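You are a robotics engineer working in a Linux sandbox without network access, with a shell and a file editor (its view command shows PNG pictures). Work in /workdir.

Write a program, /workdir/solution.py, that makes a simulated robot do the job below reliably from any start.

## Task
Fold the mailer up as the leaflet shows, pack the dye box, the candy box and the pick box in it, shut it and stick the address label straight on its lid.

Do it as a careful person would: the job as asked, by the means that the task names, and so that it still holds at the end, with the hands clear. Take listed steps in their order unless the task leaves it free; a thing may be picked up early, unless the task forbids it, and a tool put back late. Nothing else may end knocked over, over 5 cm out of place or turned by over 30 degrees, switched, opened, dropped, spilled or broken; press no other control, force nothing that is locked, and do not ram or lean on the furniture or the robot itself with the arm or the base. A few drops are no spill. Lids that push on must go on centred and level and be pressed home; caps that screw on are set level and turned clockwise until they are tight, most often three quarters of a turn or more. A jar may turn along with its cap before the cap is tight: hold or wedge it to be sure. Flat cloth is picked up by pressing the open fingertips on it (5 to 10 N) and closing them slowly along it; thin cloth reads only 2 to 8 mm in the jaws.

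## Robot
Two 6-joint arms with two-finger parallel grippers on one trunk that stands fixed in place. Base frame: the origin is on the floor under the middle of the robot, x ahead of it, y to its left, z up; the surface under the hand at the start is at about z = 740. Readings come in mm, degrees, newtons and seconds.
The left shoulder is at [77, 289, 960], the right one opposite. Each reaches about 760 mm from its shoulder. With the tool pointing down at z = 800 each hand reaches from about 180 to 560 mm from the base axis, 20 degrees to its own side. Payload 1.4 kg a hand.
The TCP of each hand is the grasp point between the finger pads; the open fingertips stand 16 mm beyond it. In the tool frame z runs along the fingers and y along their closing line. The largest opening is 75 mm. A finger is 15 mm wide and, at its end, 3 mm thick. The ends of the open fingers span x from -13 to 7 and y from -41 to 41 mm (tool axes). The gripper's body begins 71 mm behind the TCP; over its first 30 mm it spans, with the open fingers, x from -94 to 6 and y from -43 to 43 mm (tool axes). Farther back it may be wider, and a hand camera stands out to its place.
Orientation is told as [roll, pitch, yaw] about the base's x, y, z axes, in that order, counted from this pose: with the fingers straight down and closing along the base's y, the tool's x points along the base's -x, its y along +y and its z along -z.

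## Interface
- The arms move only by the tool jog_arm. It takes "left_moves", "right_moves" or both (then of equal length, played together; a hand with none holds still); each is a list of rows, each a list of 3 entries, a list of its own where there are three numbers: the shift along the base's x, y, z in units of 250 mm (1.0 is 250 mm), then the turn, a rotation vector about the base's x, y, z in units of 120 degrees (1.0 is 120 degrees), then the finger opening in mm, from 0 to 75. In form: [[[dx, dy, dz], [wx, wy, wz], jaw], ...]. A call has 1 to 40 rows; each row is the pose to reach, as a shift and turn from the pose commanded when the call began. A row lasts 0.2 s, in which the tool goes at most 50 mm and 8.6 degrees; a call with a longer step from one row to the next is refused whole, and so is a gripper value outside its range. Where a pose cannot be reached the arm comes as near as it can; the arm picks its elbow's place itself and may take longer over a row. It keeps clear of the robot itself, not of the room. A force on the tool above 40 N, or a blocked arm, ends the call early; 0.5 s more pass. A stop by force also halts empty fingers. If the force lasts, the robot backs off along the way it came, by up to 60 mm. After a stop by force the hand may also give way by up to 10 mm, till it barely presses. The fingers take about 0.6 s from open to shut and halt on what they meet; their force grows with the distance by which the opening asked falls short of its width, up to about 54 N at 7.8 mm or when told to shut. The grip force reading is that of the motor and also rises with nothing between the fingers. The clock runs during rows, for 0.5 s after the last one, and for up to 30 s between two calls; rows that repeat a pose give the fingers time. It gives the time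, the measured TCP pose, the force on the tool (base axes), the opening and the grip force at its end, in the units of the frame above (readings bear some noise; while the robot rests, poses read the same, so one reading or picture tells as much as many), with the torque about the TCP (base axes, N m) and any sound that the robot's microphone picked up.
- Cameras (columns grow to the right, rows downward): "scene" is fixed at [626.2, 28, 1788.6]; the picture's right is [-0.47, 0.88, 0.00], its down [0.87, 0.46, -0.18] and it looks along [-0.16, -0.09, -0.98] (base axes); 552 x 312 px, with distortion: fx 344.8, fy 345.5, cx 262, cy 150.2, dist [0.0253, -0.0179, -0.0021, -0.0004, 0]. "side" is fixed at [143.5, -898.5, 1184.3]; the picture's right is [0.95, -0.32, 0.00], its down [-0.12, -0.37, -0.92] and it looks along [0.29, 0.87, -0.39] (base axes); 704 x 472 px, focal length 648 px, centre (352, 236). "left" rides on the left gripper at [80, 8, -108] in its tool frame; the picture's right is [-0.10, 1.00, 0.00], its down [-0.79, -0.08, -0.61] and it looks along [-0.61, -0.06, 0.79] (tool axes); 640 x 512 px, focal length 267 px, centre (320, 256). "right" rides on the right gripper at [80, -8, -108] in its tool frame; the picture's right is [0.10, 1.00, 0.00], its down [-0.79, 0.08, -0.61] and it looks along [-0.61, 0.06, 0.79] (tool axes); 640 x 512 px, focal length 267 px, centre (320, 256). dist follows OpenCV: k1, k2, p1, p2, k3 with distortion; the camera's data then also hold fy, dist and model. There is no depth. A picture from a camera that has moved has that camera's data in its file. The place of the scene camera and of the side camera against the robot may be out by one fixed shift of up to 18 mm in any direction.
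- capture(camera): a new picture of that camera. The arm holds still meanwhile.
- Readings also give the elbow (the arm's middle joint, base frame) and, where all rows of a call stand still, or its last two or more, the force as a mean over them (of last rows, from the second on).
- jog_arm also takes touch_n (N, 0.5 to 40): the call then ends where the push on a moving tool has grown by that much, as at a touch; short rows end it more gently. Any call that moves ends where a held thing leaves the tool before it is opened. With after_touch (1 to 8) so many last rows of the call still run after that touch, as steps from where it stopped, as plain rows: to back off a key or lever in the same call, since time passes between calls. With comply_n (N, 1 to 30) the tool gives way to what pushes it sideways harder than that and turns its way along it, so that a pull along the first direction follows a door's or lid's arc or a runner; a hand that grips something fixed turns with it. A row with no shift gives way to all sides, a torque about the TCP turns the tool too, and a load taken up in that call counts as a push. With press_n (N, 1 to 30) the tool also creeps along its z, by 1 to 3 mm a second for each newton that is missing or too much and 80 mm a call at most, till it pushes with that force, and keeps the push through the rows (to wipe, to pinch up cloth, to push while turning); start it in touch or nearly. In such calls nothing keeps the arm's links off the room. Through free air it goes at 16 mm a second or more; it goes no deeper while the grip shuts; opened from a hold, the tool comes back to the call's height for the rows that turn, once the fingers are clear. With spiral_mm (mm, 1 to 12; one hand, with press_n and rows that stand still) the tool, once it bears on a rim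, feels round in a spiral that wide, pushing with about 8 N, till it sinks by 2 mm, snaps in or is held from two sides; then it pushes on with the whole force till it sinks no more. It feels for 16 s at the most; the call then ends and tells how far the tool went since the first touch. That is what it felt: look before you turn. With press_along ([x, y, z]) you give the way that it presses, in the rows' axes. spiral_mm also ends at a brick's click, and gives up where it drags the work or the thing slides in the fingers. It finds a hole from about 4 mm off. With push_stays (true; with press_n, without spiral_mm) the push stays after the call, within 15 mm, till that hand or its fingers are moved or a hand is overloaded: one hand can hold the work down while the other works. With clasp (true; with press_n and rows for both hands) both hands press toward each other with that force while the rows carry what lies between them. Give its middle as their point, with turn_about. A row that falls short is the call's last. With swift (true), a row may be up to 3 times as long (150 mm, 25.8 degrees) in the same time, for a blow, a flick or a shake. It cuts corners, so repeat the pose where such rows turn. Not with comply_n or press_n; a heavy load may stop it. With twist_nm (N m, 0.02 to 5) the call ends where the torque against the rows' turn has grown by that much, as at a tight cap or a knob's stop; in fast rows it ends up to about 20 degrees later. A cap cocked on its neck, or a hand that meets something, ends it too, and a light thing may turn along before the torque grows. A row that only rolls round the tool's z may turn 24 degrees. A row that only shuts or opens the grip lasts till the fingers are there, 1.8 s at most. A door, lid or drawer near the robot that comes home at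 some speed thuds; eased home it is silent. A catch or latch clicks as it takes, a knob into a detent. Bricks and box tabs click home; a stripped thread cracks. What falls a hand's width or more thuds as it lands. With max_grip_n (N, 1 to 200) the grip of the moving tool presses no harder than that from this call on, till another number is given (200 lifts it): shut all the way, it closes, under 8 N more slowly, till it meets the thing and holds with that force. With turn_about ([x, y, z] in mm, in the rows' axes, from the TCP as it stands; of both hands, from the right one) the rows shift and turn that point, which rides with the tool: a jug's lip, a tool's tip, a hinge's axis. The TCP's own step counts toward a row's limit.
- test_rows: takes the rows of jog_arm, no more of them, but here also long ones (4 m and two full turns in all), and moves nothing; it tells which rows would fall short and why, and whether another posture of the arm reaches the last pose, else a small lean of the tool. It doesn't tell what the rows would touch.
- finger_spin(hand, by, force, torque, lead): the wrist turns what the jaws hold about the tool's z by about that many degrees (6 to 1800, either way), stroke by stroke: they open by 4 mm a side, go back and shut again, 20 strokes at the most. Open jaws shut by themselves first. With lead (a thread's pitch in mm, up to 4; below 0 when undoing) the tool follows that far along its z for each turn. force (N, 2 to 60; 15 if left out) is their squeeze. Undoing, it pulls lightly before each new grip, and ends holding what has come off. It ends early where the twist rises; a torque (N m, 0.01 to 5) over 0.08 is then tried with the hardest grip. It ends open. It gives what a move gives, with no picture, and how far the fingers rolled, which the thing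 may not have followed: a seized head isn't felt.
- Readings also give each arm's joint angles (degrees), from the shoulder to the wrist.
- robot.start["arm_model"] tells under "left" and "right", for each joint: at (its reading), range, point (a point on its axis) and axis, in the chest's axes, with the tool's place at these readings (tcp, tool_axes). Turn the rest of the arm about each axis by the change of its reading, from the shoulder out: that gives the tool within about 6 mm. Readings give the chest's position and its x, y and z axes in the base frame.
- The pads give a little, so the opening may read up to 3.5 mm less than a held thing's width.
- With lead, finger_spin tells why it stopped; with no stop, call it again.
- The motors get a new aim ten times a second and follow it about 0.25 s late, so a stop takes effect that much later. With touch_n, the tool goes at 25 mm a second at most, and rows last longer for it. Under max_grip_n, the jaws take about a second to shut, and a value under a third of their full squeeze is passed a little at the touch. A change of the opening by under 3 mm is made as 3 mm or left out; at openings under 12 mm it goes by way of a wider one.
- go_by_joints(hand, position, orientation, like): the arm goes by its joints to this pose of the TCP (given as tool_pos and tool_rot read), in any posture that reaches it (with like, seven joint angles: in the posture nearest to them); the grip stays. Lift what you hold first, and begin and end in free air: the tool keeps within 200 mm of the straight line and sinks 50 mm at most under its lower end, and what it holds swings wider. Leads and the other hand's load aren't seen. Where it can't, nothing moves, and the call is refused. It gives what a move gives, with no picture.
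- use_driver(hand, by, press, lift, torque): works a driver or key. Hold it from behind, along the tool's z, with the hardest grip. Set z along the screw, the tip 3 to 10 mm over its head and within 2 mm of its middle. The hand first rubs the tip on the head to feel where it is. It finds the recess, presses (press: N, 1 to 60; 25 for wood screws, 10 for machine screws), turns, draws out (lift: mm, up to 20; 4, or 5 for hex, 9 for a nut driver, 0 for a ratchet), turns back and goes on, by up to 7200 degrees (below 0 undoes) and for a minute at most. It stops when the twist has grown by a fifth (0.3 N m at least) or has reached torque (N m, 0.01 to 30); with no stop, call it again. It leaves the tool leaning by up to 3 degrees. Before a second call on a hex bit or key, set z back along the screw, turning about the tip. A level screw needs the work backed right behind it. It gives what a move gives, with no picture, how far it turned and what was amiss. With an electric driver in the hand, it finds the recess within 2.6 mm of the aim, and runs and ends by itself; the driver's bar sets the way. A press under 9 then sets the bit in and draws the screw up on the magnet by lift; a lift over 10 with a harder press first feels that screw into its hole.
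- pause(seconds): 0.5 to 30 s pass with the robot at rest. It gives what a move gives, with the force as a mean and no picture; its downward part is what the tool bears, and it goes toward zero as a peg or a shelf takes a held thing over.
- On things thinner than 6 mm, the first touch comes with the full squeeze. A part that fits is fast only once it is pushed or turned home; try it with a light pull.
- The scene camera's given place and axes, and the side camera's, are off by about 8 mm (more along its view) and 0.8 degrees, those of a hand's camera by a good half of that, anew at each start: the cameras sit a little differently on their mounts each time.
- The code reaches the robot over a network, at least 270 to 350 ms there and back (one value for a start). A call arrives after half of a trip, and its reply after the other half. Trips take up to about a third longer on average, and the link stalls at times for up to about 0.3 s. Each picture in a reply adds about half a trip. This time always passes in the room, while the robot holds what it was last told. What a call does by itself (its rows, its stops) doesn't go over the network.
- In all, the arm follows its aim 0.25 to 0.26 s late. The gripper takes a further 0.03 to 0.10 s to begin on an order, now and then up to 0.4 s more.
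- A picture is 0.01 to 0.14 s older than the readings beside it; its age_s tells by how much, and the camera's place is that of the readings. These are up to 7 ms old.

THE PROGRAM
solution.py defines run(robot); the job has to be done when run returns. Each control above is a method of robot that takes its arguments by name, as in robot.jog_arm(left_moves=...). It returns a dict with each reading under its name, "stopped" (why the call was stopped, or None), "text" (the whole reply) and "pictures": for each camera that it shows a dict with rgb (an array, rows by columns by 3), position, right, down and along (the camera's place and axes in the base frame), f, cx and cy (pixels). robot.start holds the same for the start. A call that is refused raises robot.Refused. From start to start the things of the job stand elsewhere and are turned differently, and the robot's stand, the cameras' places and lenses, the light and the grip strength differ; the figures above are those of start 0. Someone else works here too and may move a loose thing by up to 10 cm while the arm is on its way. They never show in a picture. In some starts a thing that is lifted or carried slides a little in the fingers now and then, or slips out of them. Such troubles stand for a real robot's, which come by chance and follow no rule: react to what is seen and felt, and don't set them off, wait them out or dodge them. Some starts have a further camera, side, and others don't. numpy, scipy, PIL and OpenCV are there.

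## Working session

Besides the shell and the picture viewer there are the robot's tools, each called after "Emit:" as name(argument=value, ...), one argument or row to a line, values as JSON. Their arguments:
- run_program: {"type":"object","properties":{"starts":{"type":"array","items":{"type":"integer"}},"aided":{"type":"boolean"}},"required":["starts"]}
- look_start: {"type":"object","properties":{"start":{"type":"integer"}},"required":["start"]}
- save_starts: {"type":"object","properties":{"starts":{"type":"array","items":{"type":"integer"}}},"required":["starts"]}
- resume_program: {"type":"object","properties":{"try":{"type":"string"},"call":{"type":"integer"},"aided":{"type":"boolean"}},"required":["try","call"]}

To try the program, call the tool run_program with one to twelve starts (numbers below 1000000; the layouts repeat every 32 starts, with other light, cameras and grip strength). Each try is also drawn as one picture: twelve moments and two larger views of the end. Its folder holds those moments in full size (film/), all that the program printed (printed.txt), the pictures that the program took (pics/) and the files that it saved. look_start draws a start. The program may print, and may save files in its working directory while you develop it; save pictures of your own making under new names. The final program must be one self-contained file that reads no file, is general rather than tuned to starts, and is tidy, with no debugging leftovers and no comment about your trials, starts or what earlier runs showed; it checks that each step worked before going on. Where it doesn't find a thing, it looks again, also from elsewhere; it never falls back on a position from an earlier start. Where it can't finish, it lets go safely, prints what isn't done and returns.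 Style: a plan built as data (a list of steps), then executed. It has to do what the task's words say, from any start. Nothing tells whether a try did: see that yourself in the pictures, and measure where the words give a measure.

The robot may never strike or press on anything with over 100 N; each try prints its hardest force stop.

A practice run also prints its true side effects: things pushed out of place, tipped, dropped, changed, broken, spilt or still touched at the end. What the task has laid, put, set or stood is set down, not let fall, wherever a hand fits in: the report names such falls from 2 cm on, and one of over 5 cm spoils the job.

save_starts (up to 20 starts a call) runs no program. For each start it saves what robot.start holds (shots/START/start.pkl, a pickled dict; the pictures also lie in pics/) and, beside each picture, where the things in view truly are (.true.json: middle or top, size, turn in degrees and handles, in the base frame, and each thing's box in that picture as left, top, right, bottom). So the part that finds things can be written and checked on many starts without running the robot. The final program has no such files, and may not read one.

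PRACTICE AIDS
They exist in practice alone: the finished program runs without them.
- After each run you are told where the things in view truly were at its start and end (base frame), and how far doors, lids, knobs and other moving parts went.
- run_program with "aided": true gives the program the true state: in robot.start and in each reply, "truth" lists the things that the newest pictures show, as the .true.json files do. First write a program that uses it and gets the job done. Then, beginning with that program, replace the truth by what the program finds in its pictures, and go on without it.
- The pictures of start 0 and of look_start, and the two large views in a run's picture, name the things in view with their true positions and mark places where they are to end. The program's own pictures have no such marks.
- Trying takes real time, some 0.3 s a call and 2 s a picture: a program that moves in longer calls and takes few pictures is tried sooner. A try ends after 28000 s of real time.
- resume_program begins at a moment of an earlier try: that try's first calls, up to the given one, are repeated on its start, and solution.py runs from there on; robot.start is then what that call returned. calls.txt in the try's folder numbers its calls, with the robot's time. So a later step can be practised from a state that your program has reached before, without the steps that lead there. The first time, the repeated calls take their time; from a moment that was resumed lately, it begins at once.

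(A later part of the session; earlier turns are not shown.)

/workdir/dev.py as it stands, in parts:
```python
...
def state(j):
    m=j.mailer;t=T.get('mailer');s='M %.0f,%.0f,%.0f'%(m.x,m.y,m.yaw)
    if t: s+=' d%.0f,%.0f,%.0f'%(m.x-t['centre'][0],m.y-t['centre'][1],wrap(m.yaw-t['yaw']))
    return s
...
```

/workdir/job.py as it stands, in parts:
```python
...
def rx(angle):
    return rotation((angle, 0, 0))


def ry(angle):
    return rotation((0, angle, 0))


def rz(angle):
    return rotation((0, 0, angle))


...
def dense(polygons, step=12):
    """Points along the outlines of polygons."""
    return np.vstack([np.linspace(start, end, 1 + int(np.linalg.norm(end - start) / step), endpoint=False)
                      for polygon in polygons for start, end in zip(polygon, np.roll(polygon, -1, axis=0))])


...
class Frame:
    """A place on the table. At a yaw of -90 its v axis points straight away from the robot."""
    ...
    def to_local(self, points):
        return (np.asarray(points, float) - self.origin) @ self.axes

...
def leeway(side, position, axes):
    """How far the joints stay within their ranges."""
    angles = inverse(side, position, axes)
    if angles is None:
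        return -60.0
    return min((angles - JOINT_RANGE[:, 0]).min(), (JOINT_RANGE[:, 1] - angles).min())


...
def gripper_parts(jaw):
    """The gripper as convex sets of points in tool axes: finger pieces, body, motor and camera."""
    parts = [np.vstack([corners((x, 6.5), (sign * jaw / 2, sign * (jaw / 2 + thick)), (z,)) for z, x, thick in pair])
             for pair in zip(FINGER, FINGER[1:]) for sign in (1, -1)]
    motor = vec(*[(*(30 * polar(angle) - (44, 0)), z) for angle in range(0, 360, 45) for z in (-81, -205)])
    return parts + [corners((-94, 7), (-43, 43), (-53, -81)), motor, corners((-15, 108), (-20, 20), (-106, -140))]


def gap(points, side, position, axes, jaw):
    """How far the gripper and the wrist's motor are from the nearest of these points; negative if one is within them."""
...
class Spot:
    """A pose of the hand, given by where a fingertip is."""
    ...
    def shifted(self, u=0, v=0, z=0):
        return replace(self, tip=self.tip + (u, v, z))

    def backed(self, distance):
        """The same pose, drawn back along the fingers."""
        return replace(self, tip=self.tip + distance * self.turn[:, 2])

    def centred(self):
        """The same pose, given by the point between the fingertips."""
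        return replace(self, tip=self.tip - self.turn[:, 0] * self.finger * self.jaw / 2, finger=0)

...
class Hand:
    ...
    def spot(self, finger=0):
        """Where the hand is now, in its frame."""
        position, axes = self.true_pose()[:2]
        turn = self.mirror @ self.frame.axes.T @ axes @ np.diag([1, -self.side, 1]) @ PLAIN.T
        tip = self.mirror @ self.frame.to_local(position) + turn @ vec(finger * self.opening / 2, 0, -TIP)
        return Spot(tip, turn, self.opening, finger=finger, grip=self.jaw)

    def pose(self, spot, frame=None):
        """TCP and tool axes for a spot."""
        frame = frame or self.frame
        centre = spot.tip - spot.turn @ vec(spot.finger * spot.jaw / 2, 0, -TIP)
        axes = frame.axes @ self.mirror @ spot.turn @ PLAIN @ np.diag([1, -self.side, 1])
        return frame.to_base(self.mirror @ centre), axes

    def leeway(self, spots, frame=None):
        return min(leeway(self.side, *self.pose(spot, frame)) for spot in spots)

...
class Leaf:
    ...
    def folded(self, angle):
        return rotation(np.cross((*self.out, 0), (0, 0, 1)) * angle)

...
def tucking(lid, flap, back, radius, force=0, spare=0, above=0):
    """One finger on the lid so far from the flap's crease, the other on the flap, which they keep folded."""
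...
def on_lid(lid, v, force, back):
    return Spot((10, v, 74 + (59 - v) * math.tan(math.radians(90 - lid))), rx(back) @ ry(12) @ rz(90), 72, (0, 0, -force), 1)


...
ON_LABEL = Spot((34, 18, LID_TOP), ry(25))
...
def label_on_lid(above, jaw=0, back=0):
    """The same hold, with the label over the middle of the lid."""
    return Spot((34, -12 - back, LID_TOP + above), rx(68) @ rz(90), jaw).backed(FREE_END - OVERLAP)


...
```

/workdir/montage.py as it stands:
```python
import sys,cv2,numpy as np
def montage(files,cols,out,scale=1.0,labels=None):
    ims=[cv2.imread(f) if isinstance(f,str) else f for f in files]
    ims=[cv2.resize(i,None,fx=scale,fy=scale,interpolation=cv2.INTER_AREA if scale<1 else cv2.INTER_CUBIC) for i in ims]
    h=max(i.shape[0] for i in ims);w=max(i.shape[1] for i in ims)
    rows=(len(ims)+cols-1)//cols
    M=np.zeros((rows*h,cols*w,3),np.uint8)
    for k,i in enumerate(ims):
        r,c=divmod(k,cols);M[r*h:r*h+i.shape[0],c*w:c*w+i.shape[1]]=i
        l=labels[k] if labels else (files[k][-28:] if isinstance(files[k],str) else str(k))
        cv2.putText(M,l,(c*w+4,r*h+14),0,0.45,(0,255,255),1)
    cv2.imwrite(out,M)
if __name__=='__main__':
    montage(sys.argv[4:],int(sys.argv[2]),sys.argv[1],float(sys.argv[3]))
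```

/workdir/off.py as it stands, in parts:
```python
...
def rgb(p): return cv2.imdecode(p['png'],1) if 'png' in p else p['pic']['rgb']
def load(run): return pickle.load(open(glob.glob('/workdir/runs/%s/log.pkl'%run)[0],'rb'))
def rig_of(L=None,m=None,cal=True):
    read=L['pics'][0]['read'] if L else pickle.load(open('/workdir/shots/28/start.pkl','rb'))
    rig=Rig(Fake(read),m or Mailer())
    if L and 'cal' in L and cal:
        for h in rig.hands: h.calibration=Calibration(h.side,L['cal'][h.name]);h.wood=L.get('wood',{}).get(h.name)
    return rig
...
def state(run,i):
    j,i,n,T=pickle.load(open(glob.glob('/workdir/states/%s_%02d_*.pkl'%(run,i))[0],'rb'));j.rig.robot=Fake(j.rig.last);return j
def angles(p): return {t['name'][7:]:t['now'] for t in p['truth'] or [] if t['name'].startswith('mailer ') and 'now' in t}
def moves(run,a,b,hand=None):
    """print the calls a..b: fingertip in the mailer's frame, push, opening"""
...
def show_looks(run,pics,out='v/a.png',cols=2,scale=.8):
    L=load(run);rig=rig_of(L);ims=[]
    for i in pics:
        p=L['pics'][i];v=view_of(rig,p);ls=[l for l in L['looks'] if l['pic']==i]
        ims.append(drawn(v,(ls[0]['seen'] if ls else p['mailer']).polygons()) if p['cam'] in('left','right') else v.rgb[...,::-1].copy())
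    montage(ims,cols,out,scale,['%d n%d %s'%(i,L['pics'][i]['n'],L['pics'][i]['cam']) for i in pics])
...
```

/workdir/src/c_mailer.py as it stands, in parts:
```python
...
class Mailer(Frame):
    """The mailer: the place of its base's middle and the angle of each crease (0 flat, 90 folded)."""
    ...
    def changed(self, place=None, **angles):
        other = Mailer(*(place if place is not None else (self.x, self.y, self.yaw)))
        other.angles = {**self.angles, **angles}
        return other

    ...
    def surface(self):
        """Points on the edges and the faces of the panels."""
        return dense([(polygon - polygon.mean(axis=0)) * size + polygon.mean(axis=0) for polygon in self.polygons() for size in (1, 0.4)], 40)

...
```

```bash
cd /workdir && cat > t1.py <<'E'
from off import *
rig=rig_of();l,r=rig.hands
for pl in [(400,-100,-100),(365,-130,-100),(390,-30,-92),(460,-60,-95),(330,60,-85)]:
    fr=Frame(*pl);pos,ax=r.pose(label_on_lid(1),fr);pts=np.vstack([dense([p],8) for p in gripper_parts(10)])@ax.T+pos
    print(pl,'old %.0f'%l.leeway([ON_LABEL],fr),' | '.join('%d/%d: %.0f g%.0f'%(a,b,l.leeway([s,s.shifted(z=90)],fr),gap(pts,1,*l.pose(s,fr),0)) for a in(8,18,28) for b in (0,45,90) for s in [Spot((-27,8,72),ry(a)@rz(b))]))
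for s in (68,78):
    L=load('136_start%d'%s)
    ns=[m['n'] for m in L['moves'] if any(w.startswith('tuck_in') for w in m['where'])]
    print(s,L['cal']['right'].round(1));moves('136_start%d'%s,ns[0],ns[0]+14)
for a in [tucking(55,113,39.25,38.5,5),tucking(67,112,43.45,36,5),on_lid(68,-5,5,15),on_lid(90,-12,14,0)]: print(a.centred().tip,a.jaw)
show_looks('136_start68',[98,99,100,101],cols=2)
E
python3 t1.py
```

```text
(400, -100, -100) old 28 8/0: -60 g28 | 8/45: -60 g21 | 8/90: -60 g20 | 18/0: -60 g28 | 18/45: -60 g22 | 18/90: -60 g17 | 28/0: -60 g19 | 28/45: -60 g19 | 28/90: 2 g15
(365, -130, -100) old 35 8/0: -60 g28 | 8/45: -60 g21 | 8/90: -60 g20 | 18/0: -60 g28 | 18/45: -60 g22 | 18/90: -60 g17 | 28/0: -60 g19 | 28/45: -60 g19 | 28/90: 6 g15
(390, -30, -92) old 47 8/0: -60 g28 | 8/45: -60 g21 | 8/90: -60 g20 | 18/0: 18 g28 | 18/45: 14 g22 | 18/90: 19 g17 | 28/0: 33 g19 | 28/45: 30 g19 | 28/90: 34 g15
(460, -60, -95) old 9 8/0: -60 g28 | 8/45: -60 g21 | 8/90: -60 g20 | 18/0: -60 g28 | 18/45: -60 g22 | 18/90: -60 g17 | 28/0: -60 g19 | 28/45: -60 g19 | 28/90: -60 g15
(330, 60, -85) old 59 8/0: 26 g28 | 8/45: 24 g21 | 8/90: 25 g20 | 18/0: 36 g28 | 18/45: 34 g22 | 18/90: 36 g17 | 28/0: 46 g19 | 28/45: 45 g19 | 28/90: 46 g15
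68 [ 7.6  1.5 -2.   0.1 -0.8  0.2  0.3 -0.3  0.5  0.7  2.4 -1.1 -0.2 -2.3 -3.1  0.1 -0.1  0.2]
570 1245 travel:411  r tip [  8.5  44.  237.2] jaw 55.1 push [ 2. -1.  1.] F [-5. -1. -3.]  
571 1246 tuck_in:2316  r tip [ 14.4  36.3 198.9] jaw 55.1 push [-1.  3.  3.] F [4. 2. 0.]  
572 1249 tuck_in:2317  r tip [ 13.2  39.6 166.9] jaw 43.2 push [-2.  2. -5.] F [-0.  2.  3.]  
573 1254 travel:411  l tip [ 35.9 -88.7  58.9] jaw 0.0 push [-5.  5. -4.] F [-1.  2.  1.]  
574 1256 tuck_in:2320  l tip [  2.1 -64.4  29.3] jaw 0.0 push [-4.  5. -6.] F [-1.  2.  3.]  
575 1260 tuck_in:2321  r tip [ 12.5  -1.7 137.2] jaw 41.8 push [-0.  0. -4.] F [ 4. -0.  4.]  
576 1262 tuck_in:2323  l tip [160.8 -76.9  81.9] jaw 0.0 push [  6. -12.  12.] F [-1.  0. -3.]  
577 1267 travel:411  l tip [ 412.9 -151.1  199.8] jaw 0.0 push [-0. -3.  1.] F [-3. -1. -1.]  
578 1270 tuck_in:2325  l tip [ 411.1 -155.4  201. ] jaw 0.0 push [ 0. -1. -2.] F [-1.  1. -0.] r tip [ 13.3 -20.4 107.6] jaw 45.0 push [-1.  1. -4.] F [1. 1. 3.]  
579 1272 tuck_in:2326  r tip [ 14.6 -27.2  91.2] jaw 46.1 push [ -3.   6. -10.] F [-1. -1.  6.]  
580 1274 tuck_in:2327  r tip [ 10.4 -32.6  94. ] jaw 72.4 push [ 0. -2. -8.] F [-2. -2.  1.]  
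581 1276 tuck_in:2328  r tip [ 10.8 -39.5  74.5] jaw 72.0 push [ -0.  -4. -13.] F [-1. -0. 10.]  
582 1278 nudge:420  r tip [ 13.6 -51.  125.3] jaw 72.0 push [ 2. -2.  3.] F [ 1.  1. -3.]  
583 1281 travel:411  r tip [253.4 -16.6 202.6] jaw 72.0 push [ 1. -2. -8.] F [-4. -0. -1.]  
584 1282 anchor:502  r tip [252.7 -18.5 202.5] jaw 72.0 push [0. 1. 1.] F [ 2. -1.  1.]  
78 [ 3.6 -0.6 -0.4 -0.  -0.8 -0.3 -0.4 -0.1  0.   0.1 -3.   0.9 -4.3 -0.1  4.6 -0.2 -0.2 -0.2]
640 1363 travel:411  r tip [  3.2  50.1 240.4] jaw 55.5 push [ 4. -3.  0.] F [-3. -1. -1.]  
641 1364 tuck_in:2316  r tip [ 12.8  39.3 199.9] jaw 55.5 push [-1.  4.  4.] F [6. 2. 0.]  
642 1367 tuck_in:2317  r tip [ 11.2  36.6 163.4] jaw 42.5 push [1. 2. 2.] F [5. 1. 2.]  
643 1371 travel:411  l tip [ 35.8 -89.2  60.6] jaw 0.0 push [-10.  12. -11.] F [-1.  3.  1.]  
644 1373 tuck_in:2320  l tip [  1.8 -65.7  28.2] jaw 0.0 push [-4.  5. -4.] F [-2.  4.  2.]  
645 1376 tuck_in:2321  r tip [  9.6  -8.4 135.8] jaw 42.0 push [-1.  1. -4.] F [4. 2. 4.]  
646 1379 tuck_in:2323  l tip [160.8 -78.3  80.7] jaw 0.0 push [  6. -14.  11.] F [ 0. -0. -2.]  
647 1383 travel:411  l tip [ 404.5 -183.6  200.9] jaw 0.0 push [-1. -3. -2.] F [-3.  0. -1.]  
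648 1386 tuck_in:2325  l tip [ 402.8 -188.   202. ] jaw 0.0 push [ 0. -1. -5.] F [-4.  0. -1.] r tip [ 10.2 -27.8 104.5] jaw 43.5 push [-0.  1. -3.] F [2. 2. 3.]  
649 1388 tuck_in:2326  r tip [ 10.7 -33.2  87.7] jaw 47.2 push [-1.  5. -7.] F [-2. -1.  4.]  
650 1390 tuck_in:2327  r tip [  5.8 -34.9  91.9] jaw 72.5 push [ 1. -5. -3.] F [-1. -2.  3.]  
651 1392 tuck_in:2328  r tip [  7.7 -44.5  70. ] jaw 72.5 push [ 3. -6. -3.] F [-1. -2.  4.]  
652 1393 nudge:420  r tip [ 10.4 -55.6 124.8] jaw 72.2 push [ 2. -2.  3.] F [ 0. -0. -2.]  
653 1396 travel:411  r tip [257.2 -27.2 198.2] jaw 72.2 push [ 0. -1.  5.] F [-2.  0. -1.]  
654 1400 travel:411  l tip [  62.3 -114.8  170.8] jaw 0.0 push [-1.  4. -5.] F [-2.  4. -0.] r tip [257.8 -29.6 199. ] jaw 72.2 push [-0. -0.  3.] F [-2. -0. -1.]  
[ 10.  -22.9 107.9] 45.25230291978043
[ 10.  -27.   90.5] 47.15541338267304
[ 10.  -39.8  90.5] 72
[ 10. -48.  74.] 72
```

View /workdir/v/a.png

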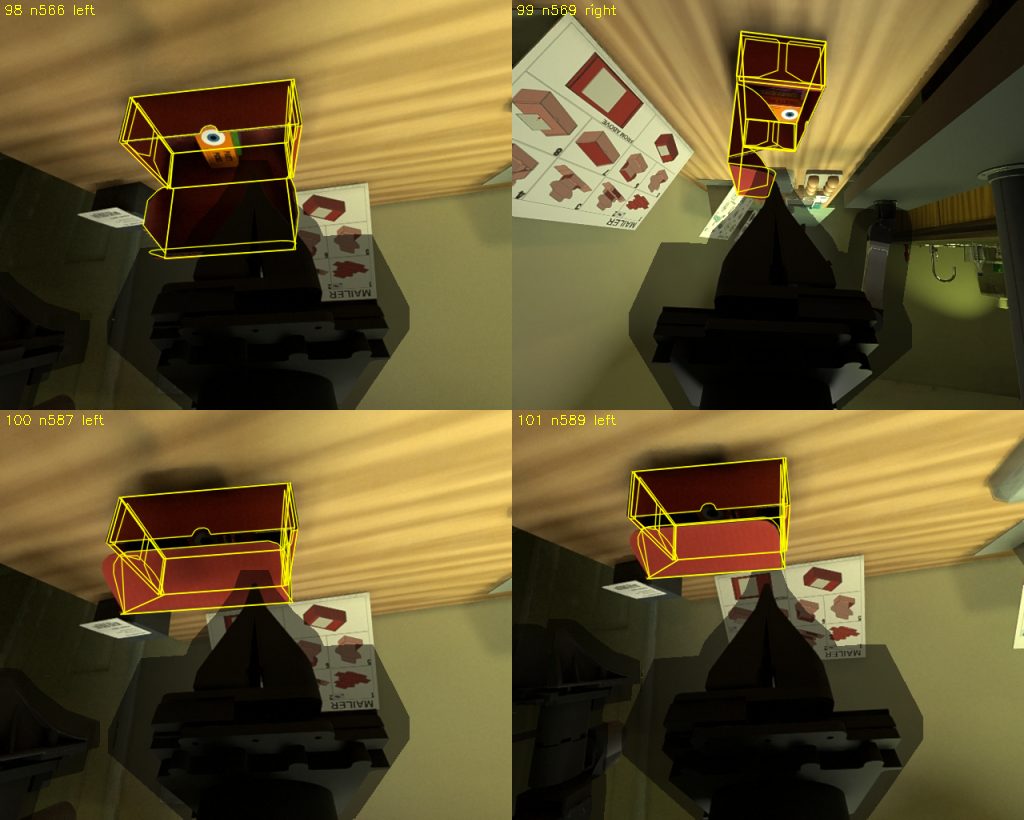

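```bash
cd /workdir && cat > t1.py <<'E'
from off import *
L=load('136_start76');moves('136_start76',459,487)
ps=L['pics'];k=[i for i,p in enumerate(ps) if 459<=p['n']<=488]
for i in k: print(i,ps[i]['n'],ps[i]['cam'],[(t['name'],t['centre'],t['yaw'],t.get('tilt')) for t in ps[i]['truth'] if t['name'] in('candy box','mailer')])
show_looks('136_start76',k[-9:],cols=3,scale=.6)
L=load('136_start68')
for i in (98,99,100,102,103,105,106,108,109): p=L['pics'][i];print(i,p['n'],[(t['centre'],t['yaw']) for t in p['truth'] if t['name']=='mailer'],{k:v for k,v in angles(p).items() if k in('lid','tuck flap')},p['mailer'].angles['tuck flap'])
E
python3 t1.py; grep -n "flap" src/c_mailer.py; grep -n "" runs/136_start76/printed.txt | head -5; ls runs/136_start76
```

```text
459 957 travel:411  l tip [  58.1 -109.1  168.2] jaw 0.0 push [ 1. -1.  4.] F [ 1. -3.  0.]  
461 961 travel:411  l tip [ 406.5 -148.5  199.7] jaw 0.0 push [-0. -3. -0.] F [-3.  0. -1.]  
462 963 travel:411  l tip [375.4  34.6  98.7] jaw 75.0 push [-1. -2.  2.] F [-7.  1. -0.]  
464 968 travel:411  l tip [362.9  11.4  86.6] jaw 69.9 push [ 1. -1. -0.] F [-6.  2. -0.]  
466 970 miss:461  l tip [362.7   9.5  28.8] jaw 69.9 push [ 1.  0. -1.] F [-1.  0.  1.]  
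467 971 take_box:1953  l tip [364.2  10.3   7.1] jaw 69.9 push [ 1.  0. -3.] F [-2.  0.  1.]  
468 975 take_box:1954  l tip [364.4  10.7   6.7] jaw 49.4 push [ 1. -0. -2.] F [0. 0. 2.]  
469 978 put_in_mailer:2128  l tip [363.5   9.8 104.6] jaw 13.7 push [0. 0. 0.] F [-0.  0.  0.]  stopped in row 7 (left hand): the held t
470 983 travel:411  l tip [  0.1 -35.7 123.1] jaw 0.0 push [-2.  3. -5.] F [ 0. -0.  2.]  
471 984 anchor:502   
472 985 travel:414  l tip [  0.8 -35.7 120.5] jaw 0.0 push [-1.  1. -2.] F [ 0. -0.  0.]  
474 987 put_in_mailer:2139  l tip [ 1.2 -9.2 93. ] jaw 0.0 push [-1.  2. -3.] F [-4.  4.  0.]  
475 989 grip:417  l tip [-1.  -7.5 93.6] jaw 61.6 push [-1.  1. -3.] F [-2.  2.  0.]  
476 991 set_box_down:1969  l tip [ -3.1 -34.2 111.8] jaw 61.6 push [ 1. -2.  4.] F [ 3. -5. -1.]  
477 993 travel:411  l tip [  58.9 -109.4  171.4] jaw 0.0 push [ 0.  1. -2.] F [ 2. -3.  1.]  
479 997 travel:411  l tip [  9.2 -56.1 151.4] jaw 0.0 push [ 0. -1. -1.] F [-5.  6. -2.]  
481 1001 travel:411  l tip [ 406.  -154.4  199.6] jaw 0.0 push [ 0. -1.  2.] F [-4.  0. -1.]  
482 1006 travel:411  l tip [ 406.9 -156.   199.9] jaw 0.0 push [ 0. -0.  1.] F [-3. -0. -1.] r tip [ 26.1 -44.9  94.6] jaw 75.0 push [-3.  3. -5.] F [1. 0. 3.]  
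483 1007 anchor:502   
484 1008 travel:414  r tip [ 25.8 -43.4  94.5] jaw 75.0 push [-1.  2. -2.] F [-2. -3.  0.]  
486 1011 travel:411  r tip [ 56.2 -75.5 187.3] jaw 75.0 push [ 1. -1.  2.] F [-0. -1. -2.]  
77 460 left [('mailer', [398.0, -88.0, 741.0], -101.0, 0), ('candy box', [479.0, 274.0, 748.0], 91.0, 0)]
78 463 left [('mailer', [398.0, -88.0, 741.0], -101.0, 0), ('candy box', [479.0, 274.0, 748.0], 91.0, 0)]
79 465 left [('mailer', [398.0, -88.0, 741.0], -101.0, 0), ('candy box', [479.0, 274.0, 748.0], 91.0, 0)]
80 473 left [('mailer', [398.0, -88.0, 741.0], -101.0, 0), ('candy box', [485.0, 251.0, 748.0], 83.0, 0)]
81 478 left [('mailer', [398.0, -88.0, 741.0], -101.0, 0), ('candy box', [485.0, 251.0, 748.0], 83.0, 0)]
82 480 left [('mailer', [398.0, -88.0, 741.0], -101.0, 0), ('candy box', [485.0, 251.0, 748.0], 83.0, 0)]
83 485 right [('mailer', [398.0, -88.0, 741.0], -101.0, 0), ('candy box', [485.0, 251.0, 748.0], 83.0, 0)]
84 487 right [('mailer', [398.0, -88.0, 741.0], -101.0, 0), ('candy box', [485.0, 251.0, 748.0], 83.0, 0)]
85 488 scene [('mailer', [398.0, -88.0, 741.0], -101.0, 0), ('candy box', [485.0, 251.0, 748.0], 83.0, 0)]
98 566 [([399.0, -88.0, 741.0], -101.0)] {'tuck flap': 83.9, 'lid': -1.0} 86.7189969494322
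99 569 [([399.0, -88.0, 741.0], -101.0)] {'tuck flap': 83.9} 86.7189969494322
100 587 [([387.0, -86.0, 741.0], -103.0)] {'tuck flap': 68.8, 'lid': 49.9} 90
102 592 [([387.0, -86.0, 741.0], -103.0)] {} 90
103 603 [([403.0, -86.0, 741.0], -106.0)] {'tuck flap': 66.8, 'lid': 52.4} 90
105 608 [([403.0, -86.0, 741.0], -106.0)] {} 90
106 619 [([419.0, -89.0, 741.0], -106.0)] {'tuck flap': 66.7, 'lid': 55.6} 90
108 624 [([419.0, -89.0, 741.0], -106.0)] {} 90
109 633 [([440.0, -93.0, 741.0], -104.0)] {'tuck flap': 66.5, 'lid': 62.0} 90
46:        "tuck flap": Panel("lid", (0, 243.6), (1, 0),
1:0 survey n51 t81 M 311,-69,-104 d2,-2,-0 
2:1 lay_out n154 t293 M 348,16,-81 d1,-3,0 LBE=68
3:2 fold_back_ear n216 t414 M 348,13,-79 d3,-2,-1 RBE=88
4:3 crease_inner_wall n229 t440 M 344,11,-77 d3,-3,-0 RIW=19
5:4 fold_back_ear n247 t475 M 343,11,-77 d2,-3,-0 LBE=87
calls.txt
film
film.png
log.pkl
pics
printed.txt
solution.py
```

View /workdir/v/a.png

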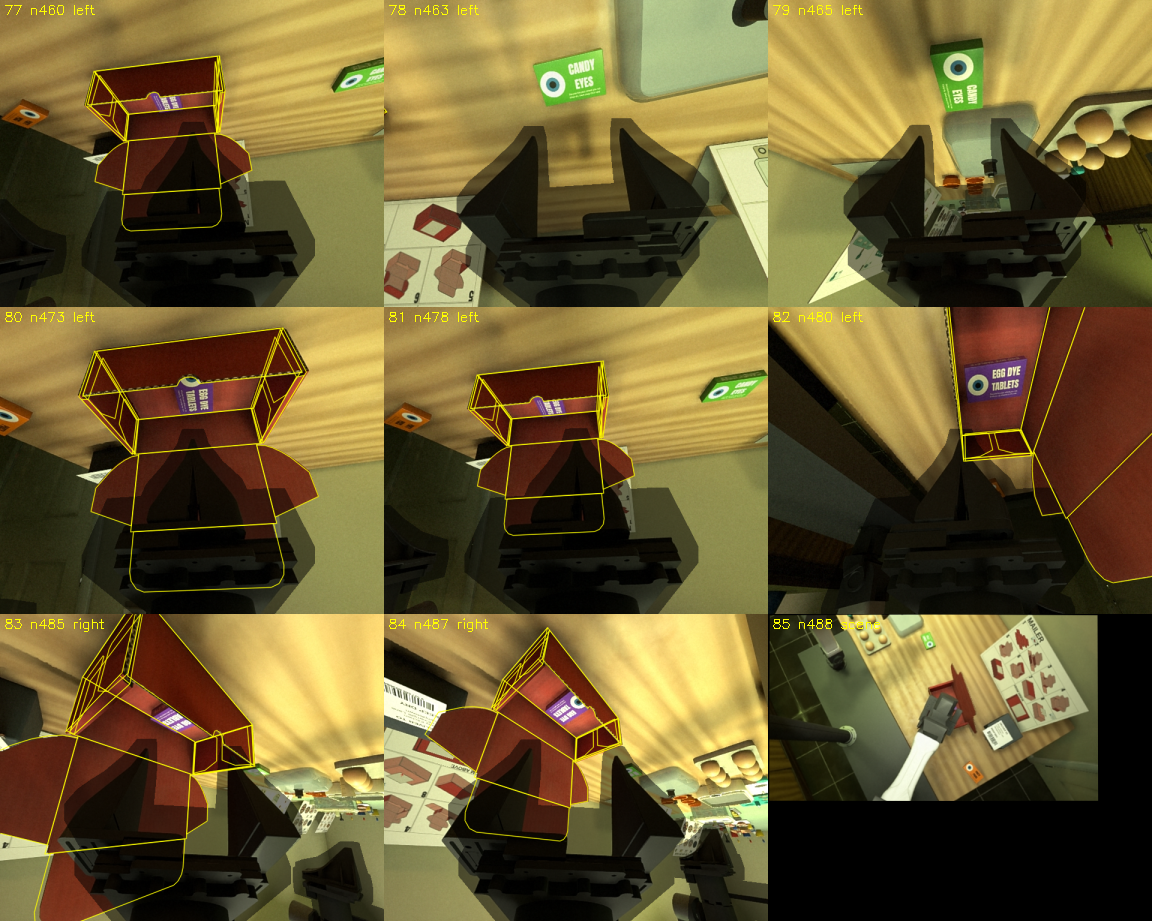

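```bash
cd /workdir && cat > t1.py <<'E'
from off import *
rig=rig_of();l,r=rig.hands
for pl in [(400,-100,-100),(365,-130,-100),(390,-30,-92),(460,-60,-95),(330,60,-85)]:
    fr=Frame(*pl);pos,ax=r.pose(label_on_lid(1),fr);pts=np.vstack([dense([p],8) for p in gripper_parts(10)])@ax.T+pos
    print(pl,' | '.join('%d/%d: %.0f,%.0f g%.0f'%(a,b,l.leeway([s],fr),l.leeway([s.shifted(z=90)],fr),gap(pts,1,*l.pose(s,fr),0)) for a in(35,42,50) for b in (0,15) for s in [Spot((-27,8,72),rx(b)@ry(a))]))
    m=Mailer(*pl).changed(**{**{c:90 for c in Mailer().angles},'lid':50,'tuck flap':68})
    print('   behind',' | '.join('%d/%d: %.0f,%.0f g%.0f'%(a,b,l.leeway([s],fr),l.leeway([s.shifted(v=25).backed(90)],fr),gap(m.surface(),1,*l.pose(s,fr),0)) for a in(50,58) for b in (0,-10) for s in [Spot((35,67,38),ry(a)@rx(b))]))
import os
print([ (d[9:],(lambda j:'%.0f,%.0f,%.0f'%(j.folded.x,j.folded.y,j.folded.yaw))(state(d[5:],2))) for d in sorted(glob.glob('runs/13[56]_*')) if glob.glob('states/%s_02_*'%d[5:])])
E
python3 t1.py; sed -n 30,60p src/c_mailer.py
```

```text
(400, -100, -100) 35/0: 32,14 g5 | 35/15: 56,46 g-12 | 42/0: 41,29 g3 | 42/15: 59,52 g-14 | 50/0: 44,41 g3 | 50/15: 51,51 g-4
   behind 50/0: 25,-60 g1 | 50/-10: -60,-60 g3 | 58/0: 31,8 g1 | 58/-10: -60,-60 g3
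(365, -130, -100) 35/0: 37,23 g5 | 35/15: 59,49 g-12 | 42/0: 46,36 g3 | 42/15: 62,56 g-14 | 50/0: 47,47 g3 | 50/15: 55,55 g-4
   behind 50/0: 39,28 g1 | 50/-10: -60,-60 g3 | 58/0: 35,32 g1 | 58/-10: 3,-60 g3
(390, -30, -92) 35/0: 58,42 g5 | 35/15: 67,60 g-12 | 42/0: 52,51 g3 | 42/15: 60,60 g-14 | 50/0: 45,45 g3 | 50/15: 52,52 g-4
   behind 50/0: 41,39 g1 | 50/-10: 35,-60 g3 | 58/0: 33,31 g1 | 58/-10: 30,-60 g3
(460, -60, -95) 35/0: 17,-60 g5 | 35/15: 49,37 g-12 | 42/0: 28,12 g3 | 42/15: 53,44 g-14 | 50/0: 38,28 g3 | 50/15: 49,49 g-4
   behind 50/0: -60,-60 g1 | 50/-10: -60,-60 g3 | 58/0: 8,-60 g1 | 58/-10: -60,-60 g3
(330, 60, -85) 35/0: 56,54 g5 | 35/15: 44,54 g-12 | 42/0: 52,52 g3 | 42/15: 40,49 g-14 | 50/0: 45,45 g3 | 50/15: 37,44 g-4
   behind 50/0: 40,38 g1 | 50/-10: 37,27 g3 | 58/0: 32,30 g1 | 58/-10: 29,25 g3
[('start0', '420,-94,-102'), ('start15', '420,-94,-102'), ('start19', '384,-30,-90'), ('start2', '418,-98,-102'), ('start20', '433,-90,-99'), ('start27', '420,-94,-102'), ('start28', '430,-90,-99'), ('start29', '409,-34,-90'), ('start3', '366,-30,-90'), ('start5', '433,-90,-99'), ('start6', '436,-82,-99'), ('start9', '418,-101,-102'), ('start68', '403,-90,-102'), ('start74', '393,-75,-99'), ('start76', '397,-90,-102'), ('start77', '396,-34,-90'), ('start78', '419,-98,-102'), ('start80', '419,-98,-102'), ('start81', '392,-26,-90'), ('start94', '393,4,-90'), ('start95', '395,-75,-102')]
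    def contains(self, points):
        (u0, v0, _), (u1, v1, _) = self.outline.T, np.roll(self.outline, -1, axis=0).T
        u, v = points[:, :1], points[:, 1:2]
        return (((v0 > v) != (v1 > v)) & (u < u0 + (u1 - u0) * (v - v0) / (v1 - v0 + 1e-9))).sum(axis=1) % 2 == 1


def cut_blank():
    ear = [(100, 61.5), (149.5, 61.5), (153.5, 65.5), (153.5, 110.5), (129, 124), (100, 126.5)]
    wing = [(92.5, 131.5), (104.6, 133.6), (114.7, 138.6), (124.8, 146.1), (134.9, 156.2), (152.8, 180.8),
            (152.8, 214.5), (92.5, 236.3)]
    panels = {
        "base": Panel(None, (0, 0), (1, 0), both_halves([(103.3, -59), (103.3, 59)])),
        "front wall": Panel("base", (0, -59), (-1, 0),
                            both_halves([(3, -118.6), (7.3, -121.2), (10.3, -128.5), (100, -128.5), (100, -59)])),
        "back wall": Panel("base", (0, 59), (1, 0), both_halves([(100, 59), (100, 129.2)])),
        "lid": Panel("back wall", (0, 129.2), (1, 0), both_halves([(92.5, 129.2), (92.5, 243.6)])),
        "tuck flap": Panel("lid", (0, 243.6), (1, 0),
                           both_halves([(88.7, 243.6), (88.7, 287), (86, 296), (79, 303.5), (70, 306.6)])),
    }
    for side, sign in (("right", 1), ("left", -1)):
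        for name, parent, hinge, outline in (
                ("outer wall", "base", 103.3, [(103.3, -59.2), (173.3, -59.2), (173.3, 59.2), (103.3, 59.2)]),
                ("wall top", side + " outer wall", 173.3, [(173.3, -56), (180.1, -55.7), (180.1, 55.7), (173.3, 56)]),
                ("inner wall", side + " wall top", 180.1, [(180.1, -55.7), (247.3, -53), (247.3, 53), (180.1, 55.7)]),
                ("back ear", "back wall", 100, ear),
                ("front ear", "front wall", 100, [(u, -v) for u, v in ear[::-1]]),
                ("lid wing", "lid", 92.5, wing)):
            outline = outline if sign > 0 else mirrored(outline)
            panels[f"{side} {name}"] = Panel(parent, (sign * hinge, 0), (0, -sign), outline)
    return panels
```

```bash
cd /workdir && cat > t1.py <<'E'
from off import *
for d in sorted(glob.glob('runs/13[56]_*')):
    L=pickle.load(open(d+'/log.pkl','rb'));rig=rig_of(L)
    ms=[m for m in L['moves'] if any(w.startswith('tuck_in') for w in m['where'])]
    if not ms: continue
    n0=ms[0]['n'];tr=lambda p:[Frame(*t['centre'][:2],t['yaw']) for t in p['truth'] if t['name']=='mailer']
    b=[p for p in L['pics'] if p['n']<n0 and tr(p)][-1];a=[p for p in L['pics'] if p['n']>n0 and tr(p)][0]
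    fb,fa=tr(b)[0],tr(a)[0];fr=[l for l in L['looks'] if L['pics'][l['pic']]['n']<n0][-1]['seen']
    s=''
    k=[i for i,m in enumerate(ms) if m['where'][-4].startswith('tuck_in') and m['kw']=={}]
    rig.right.frame=fr;rig.left.frame=fr
    for m in ms[:14]:
        line=[w for w in m['where'] if w.startswith('tuck_in')][0];rig.last=m['read']
        s+=' %s(%.0f,%.0f)'%(line[-2:],*rig.right.spot().tip[1:]) if int(line[-2:])%100 and line not in s else ''
    print(d[5:],'slide',fb.to_local(fa.origin)[:2].round(),fa.yaw-fb.yaw,{k:round(v) for k,v in angles(a).items() if k in('lid','tuck flap')},'TF0',angles(b).get('tuck flap'),s[s.find(' ',40):])
rig=rig_of();l,r=rig.hands
for pl in [(433,-90,-99),(420,-94,-102),(366,-30,-90)]:
    fr=Frame(*pl);pos,ax=r.pose(label_on_lid(1),fr);pts=np.vstack([dense([p],8) for p in gripper_parts(10)])@ax.T+pos
    print(pl,' | '.join('%d/%d: %.0f,%.0f g%.0f'%(a,b,l.leeway([s],fr),l.leeway([s.shifted(z=90)],fr),gap(pts,1,*l.pose(s,fr),0)) for a in(36,42) for b in (-40,30,60,90) for s in [Spot((-27,8,72),ry(a)@rz(b))]))
    m=Mailer(*pl).changed(**{**{c:90 for c in Mailer().angles},'lid':50,'tuck flap':68})
    print('   behind',' | '.join('%d/%d: %.0f,%.0f g%.0f'%(a,b,l.leeway([s],fr),l.leeway([s.shifted(v=12).backed(80)],fr),gap(m.surface(),1,*l.pose(s,fr),0)) for a in(58,64) for b in (0,5) for s in [Spot((35,67,42),ry(a)@rx(b))]))
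E
python3 t1.py
```

```text
135_start19 slide [  1. -10.] 0.0 {'tuck flap': 70, 'lid': 47} TF0 81.8  02(48,170) 03(2,140) 05(2,140) 06(2,140) 07(-15,110) 08(-23,92) 09(-27,96) 10(-34,75) 11(-47,126) 97(-88,174)
135_start2 slide [ 0. -1.] 0.0 {'tuck flap': 89, 'lid': 91} TF0 None  02(39,165) 03(-3,137) 05(-3,137) 06(-3,136) 07(-24,106) 08(-30,89) 09(-32,93) 10(-41,71) 11(-52,124)
135_start20 slide [1. 0.] 0.0 {'tuck flap': 89, 'lid': 91} TF0 82.5  02(38,163) 03(-7,134) 05(-7,134) 06(-7,134) 07(-28,103) 08(-35,85) 09(-33,91) 10(-44,69) 11(-56,122)
135_start28 slide [ 1. -3.] -1.0 {'tuck flap': 89, 'lid': 91} TF0 83.0  02(38,164) 03(-7,136) 05(-7,136) 06(-7,136) 07(-27,104) 08(-34,85) 09(-34,91) 10(-43,69) 11(-56,121)
135_start29 slide [  3. -10.] -1.0 {'tuck flap': 70, 'lid': 48} TF0 79.6  02(51,171) 03(0,140) 05(0,140) 06(0,140) 07(-18,111) 08(-25,92) 09(-29,97) 10(-37,75) 11(-49,127) 97(-91,173)
135_start6 slide [ 2. -4.] 0.0 {'tuck flap': 89, 'lid': 91} TF0 82.6  02(37,163) 03(-8,135) 05(-7,135) 06(-7,135) 07(-28,103) 08(-34,85) 09(-34,92) 10(-46,69) 11(-57,122)
135_start9 slide [1. 0.] 0.0 {'tuck flap': 89, 'lid': 91} TF0 None  02(39,166) 03(-4,136) 05(-4,136) 06(-4,136) 07(-27,104) 08(-33,87) 09(-34,92) 10(-45,69) 11(-57,122)
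136_start68 slide [  0. -12.] -2.0 {'tuck flap': 69, 'lid': 50} TF0 83.9  20(40,167) 21(-2,137) 23(-2,137) 24(-2,137) 25(-20,108) 26(-27,91) 27(-33,94) 28(-40,74) 29(-51,125) 15(-107,162)
136_start74 slide [ 0. -1.] -1.0 {'tuck flap': 89, 'lid': 91} TF0 81.6  20(37,164) 21(-7,135) 23(-7,135) 24(-7,135) 25(-27,104) 26(-31,86) 27(-34,91) 28(-44,69) 29(-56,122)
136_start77 slide [ 0. -3.] -1.0 {'tuck flap': 88, 'lid': 91} TF0 82.3  20(38,164) 21(-4,135) 23(-4,135) 24(-4,135) 25(-25,104) 26(-30,88) 27(-32,92) 28(-41,70) 29(-53,122)
136_start78 slide [ 1. -3.] -1.0 {'tuck flap': 88, 'lid': 91} TF0 82.1  20(37,163) 21(-8,136) 23(-8,136) 24(-8,136) 25(-28,105) 26(-33,88) 27(-35,92) 28(-44,70) 29(-56,125)
136_start80 slide [ 1. -2.] 0.0 {'tuck flap': 89, 'lid': 91} TF0 82.1  20(41,167) 21(-5,137) 23(-4,137) 24(-4,137) 25(-25,104) 26(-31,89) 27(-32,93) 28(-43,70) 29(-54,126)
136_start81 slide [ 0. -4.] -1.0 {'tuck flap': 89, 'lid': 91} TF0 84.1  20(39,164) 21(-6,135) 23(-6,135) 24(-6,135) 25(-25,104) 26(-31,89) 27(-33,93) 28(-43,69) 29(-56,122)
136_start94 slide [ 1. -2.] -2.0 {'tuck flap': 89, 'lid': 91} TF0 82.2  20(39,163) 21(-7,134) 23(-7,134) 24(-7,134) 25(-27,104) 26(-33,85) 27(-35,91) 28(-44,69) 29(-58,121)
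136_start95 slide [ 0. -1.] 0.0 {'tuck flap': 88, 'lid': 91} TF0 83.6  20(38,163) 21(-5,136) 23(-5,136) 24(-5,136) 25(-26,106) 26(-30,90) 27(-32,93) 28(-41,70) 29(-54,122)
(433, -90, -99) 36/-40: 33,20 g27 | 36/30: 14,-60 g10 | 36/60: 21,-60 g23 | 36/90: 33,12 g14 | 42/-40: 39,30 g28 | 42/30: 26,3 g13 | 42/60: 32,13 g21 | 42/90: 42,27 g14
   behind 58/0: 9,-60 g1 | 58/5: 31,29 g-6 | 64/0: 16,-60 g1 | 64/5: 30,26 g-6
(420, -94, -102) 36/-40: 34,21 g27 | 36/30: 17,-60 g10 | 36/60: 24,-60 g23 | 36/90: 35,16 g14 | 42/-40: 40,30 g28 | 42/30: 27,6 g13 | 42/60: 33,15 g21 | 42/90: 43,29 g14
   behind 58/0: 2,-60 g1 | 58/5: 29,25 g-6 | 64/0: 11,-60 g1 | 64/5: 29,25 g-6
(366, -30, -90) 36/-40: 39,39 g27 | 36/30: 60,47 g10 | 36/60: 61,47 g23 | 36/90: 62,49 g14 | 42/-40: 38,38 g28 | 42/30: 55,55 g13 | 42/60: 56,55 g21 | 42/90: 57,57 g14
   behind 58/0: 35,31 g1 | 58/5: 38,33 g-6 | 64/0: 29,25 g1 | 64/5: 32,27 g-6
```

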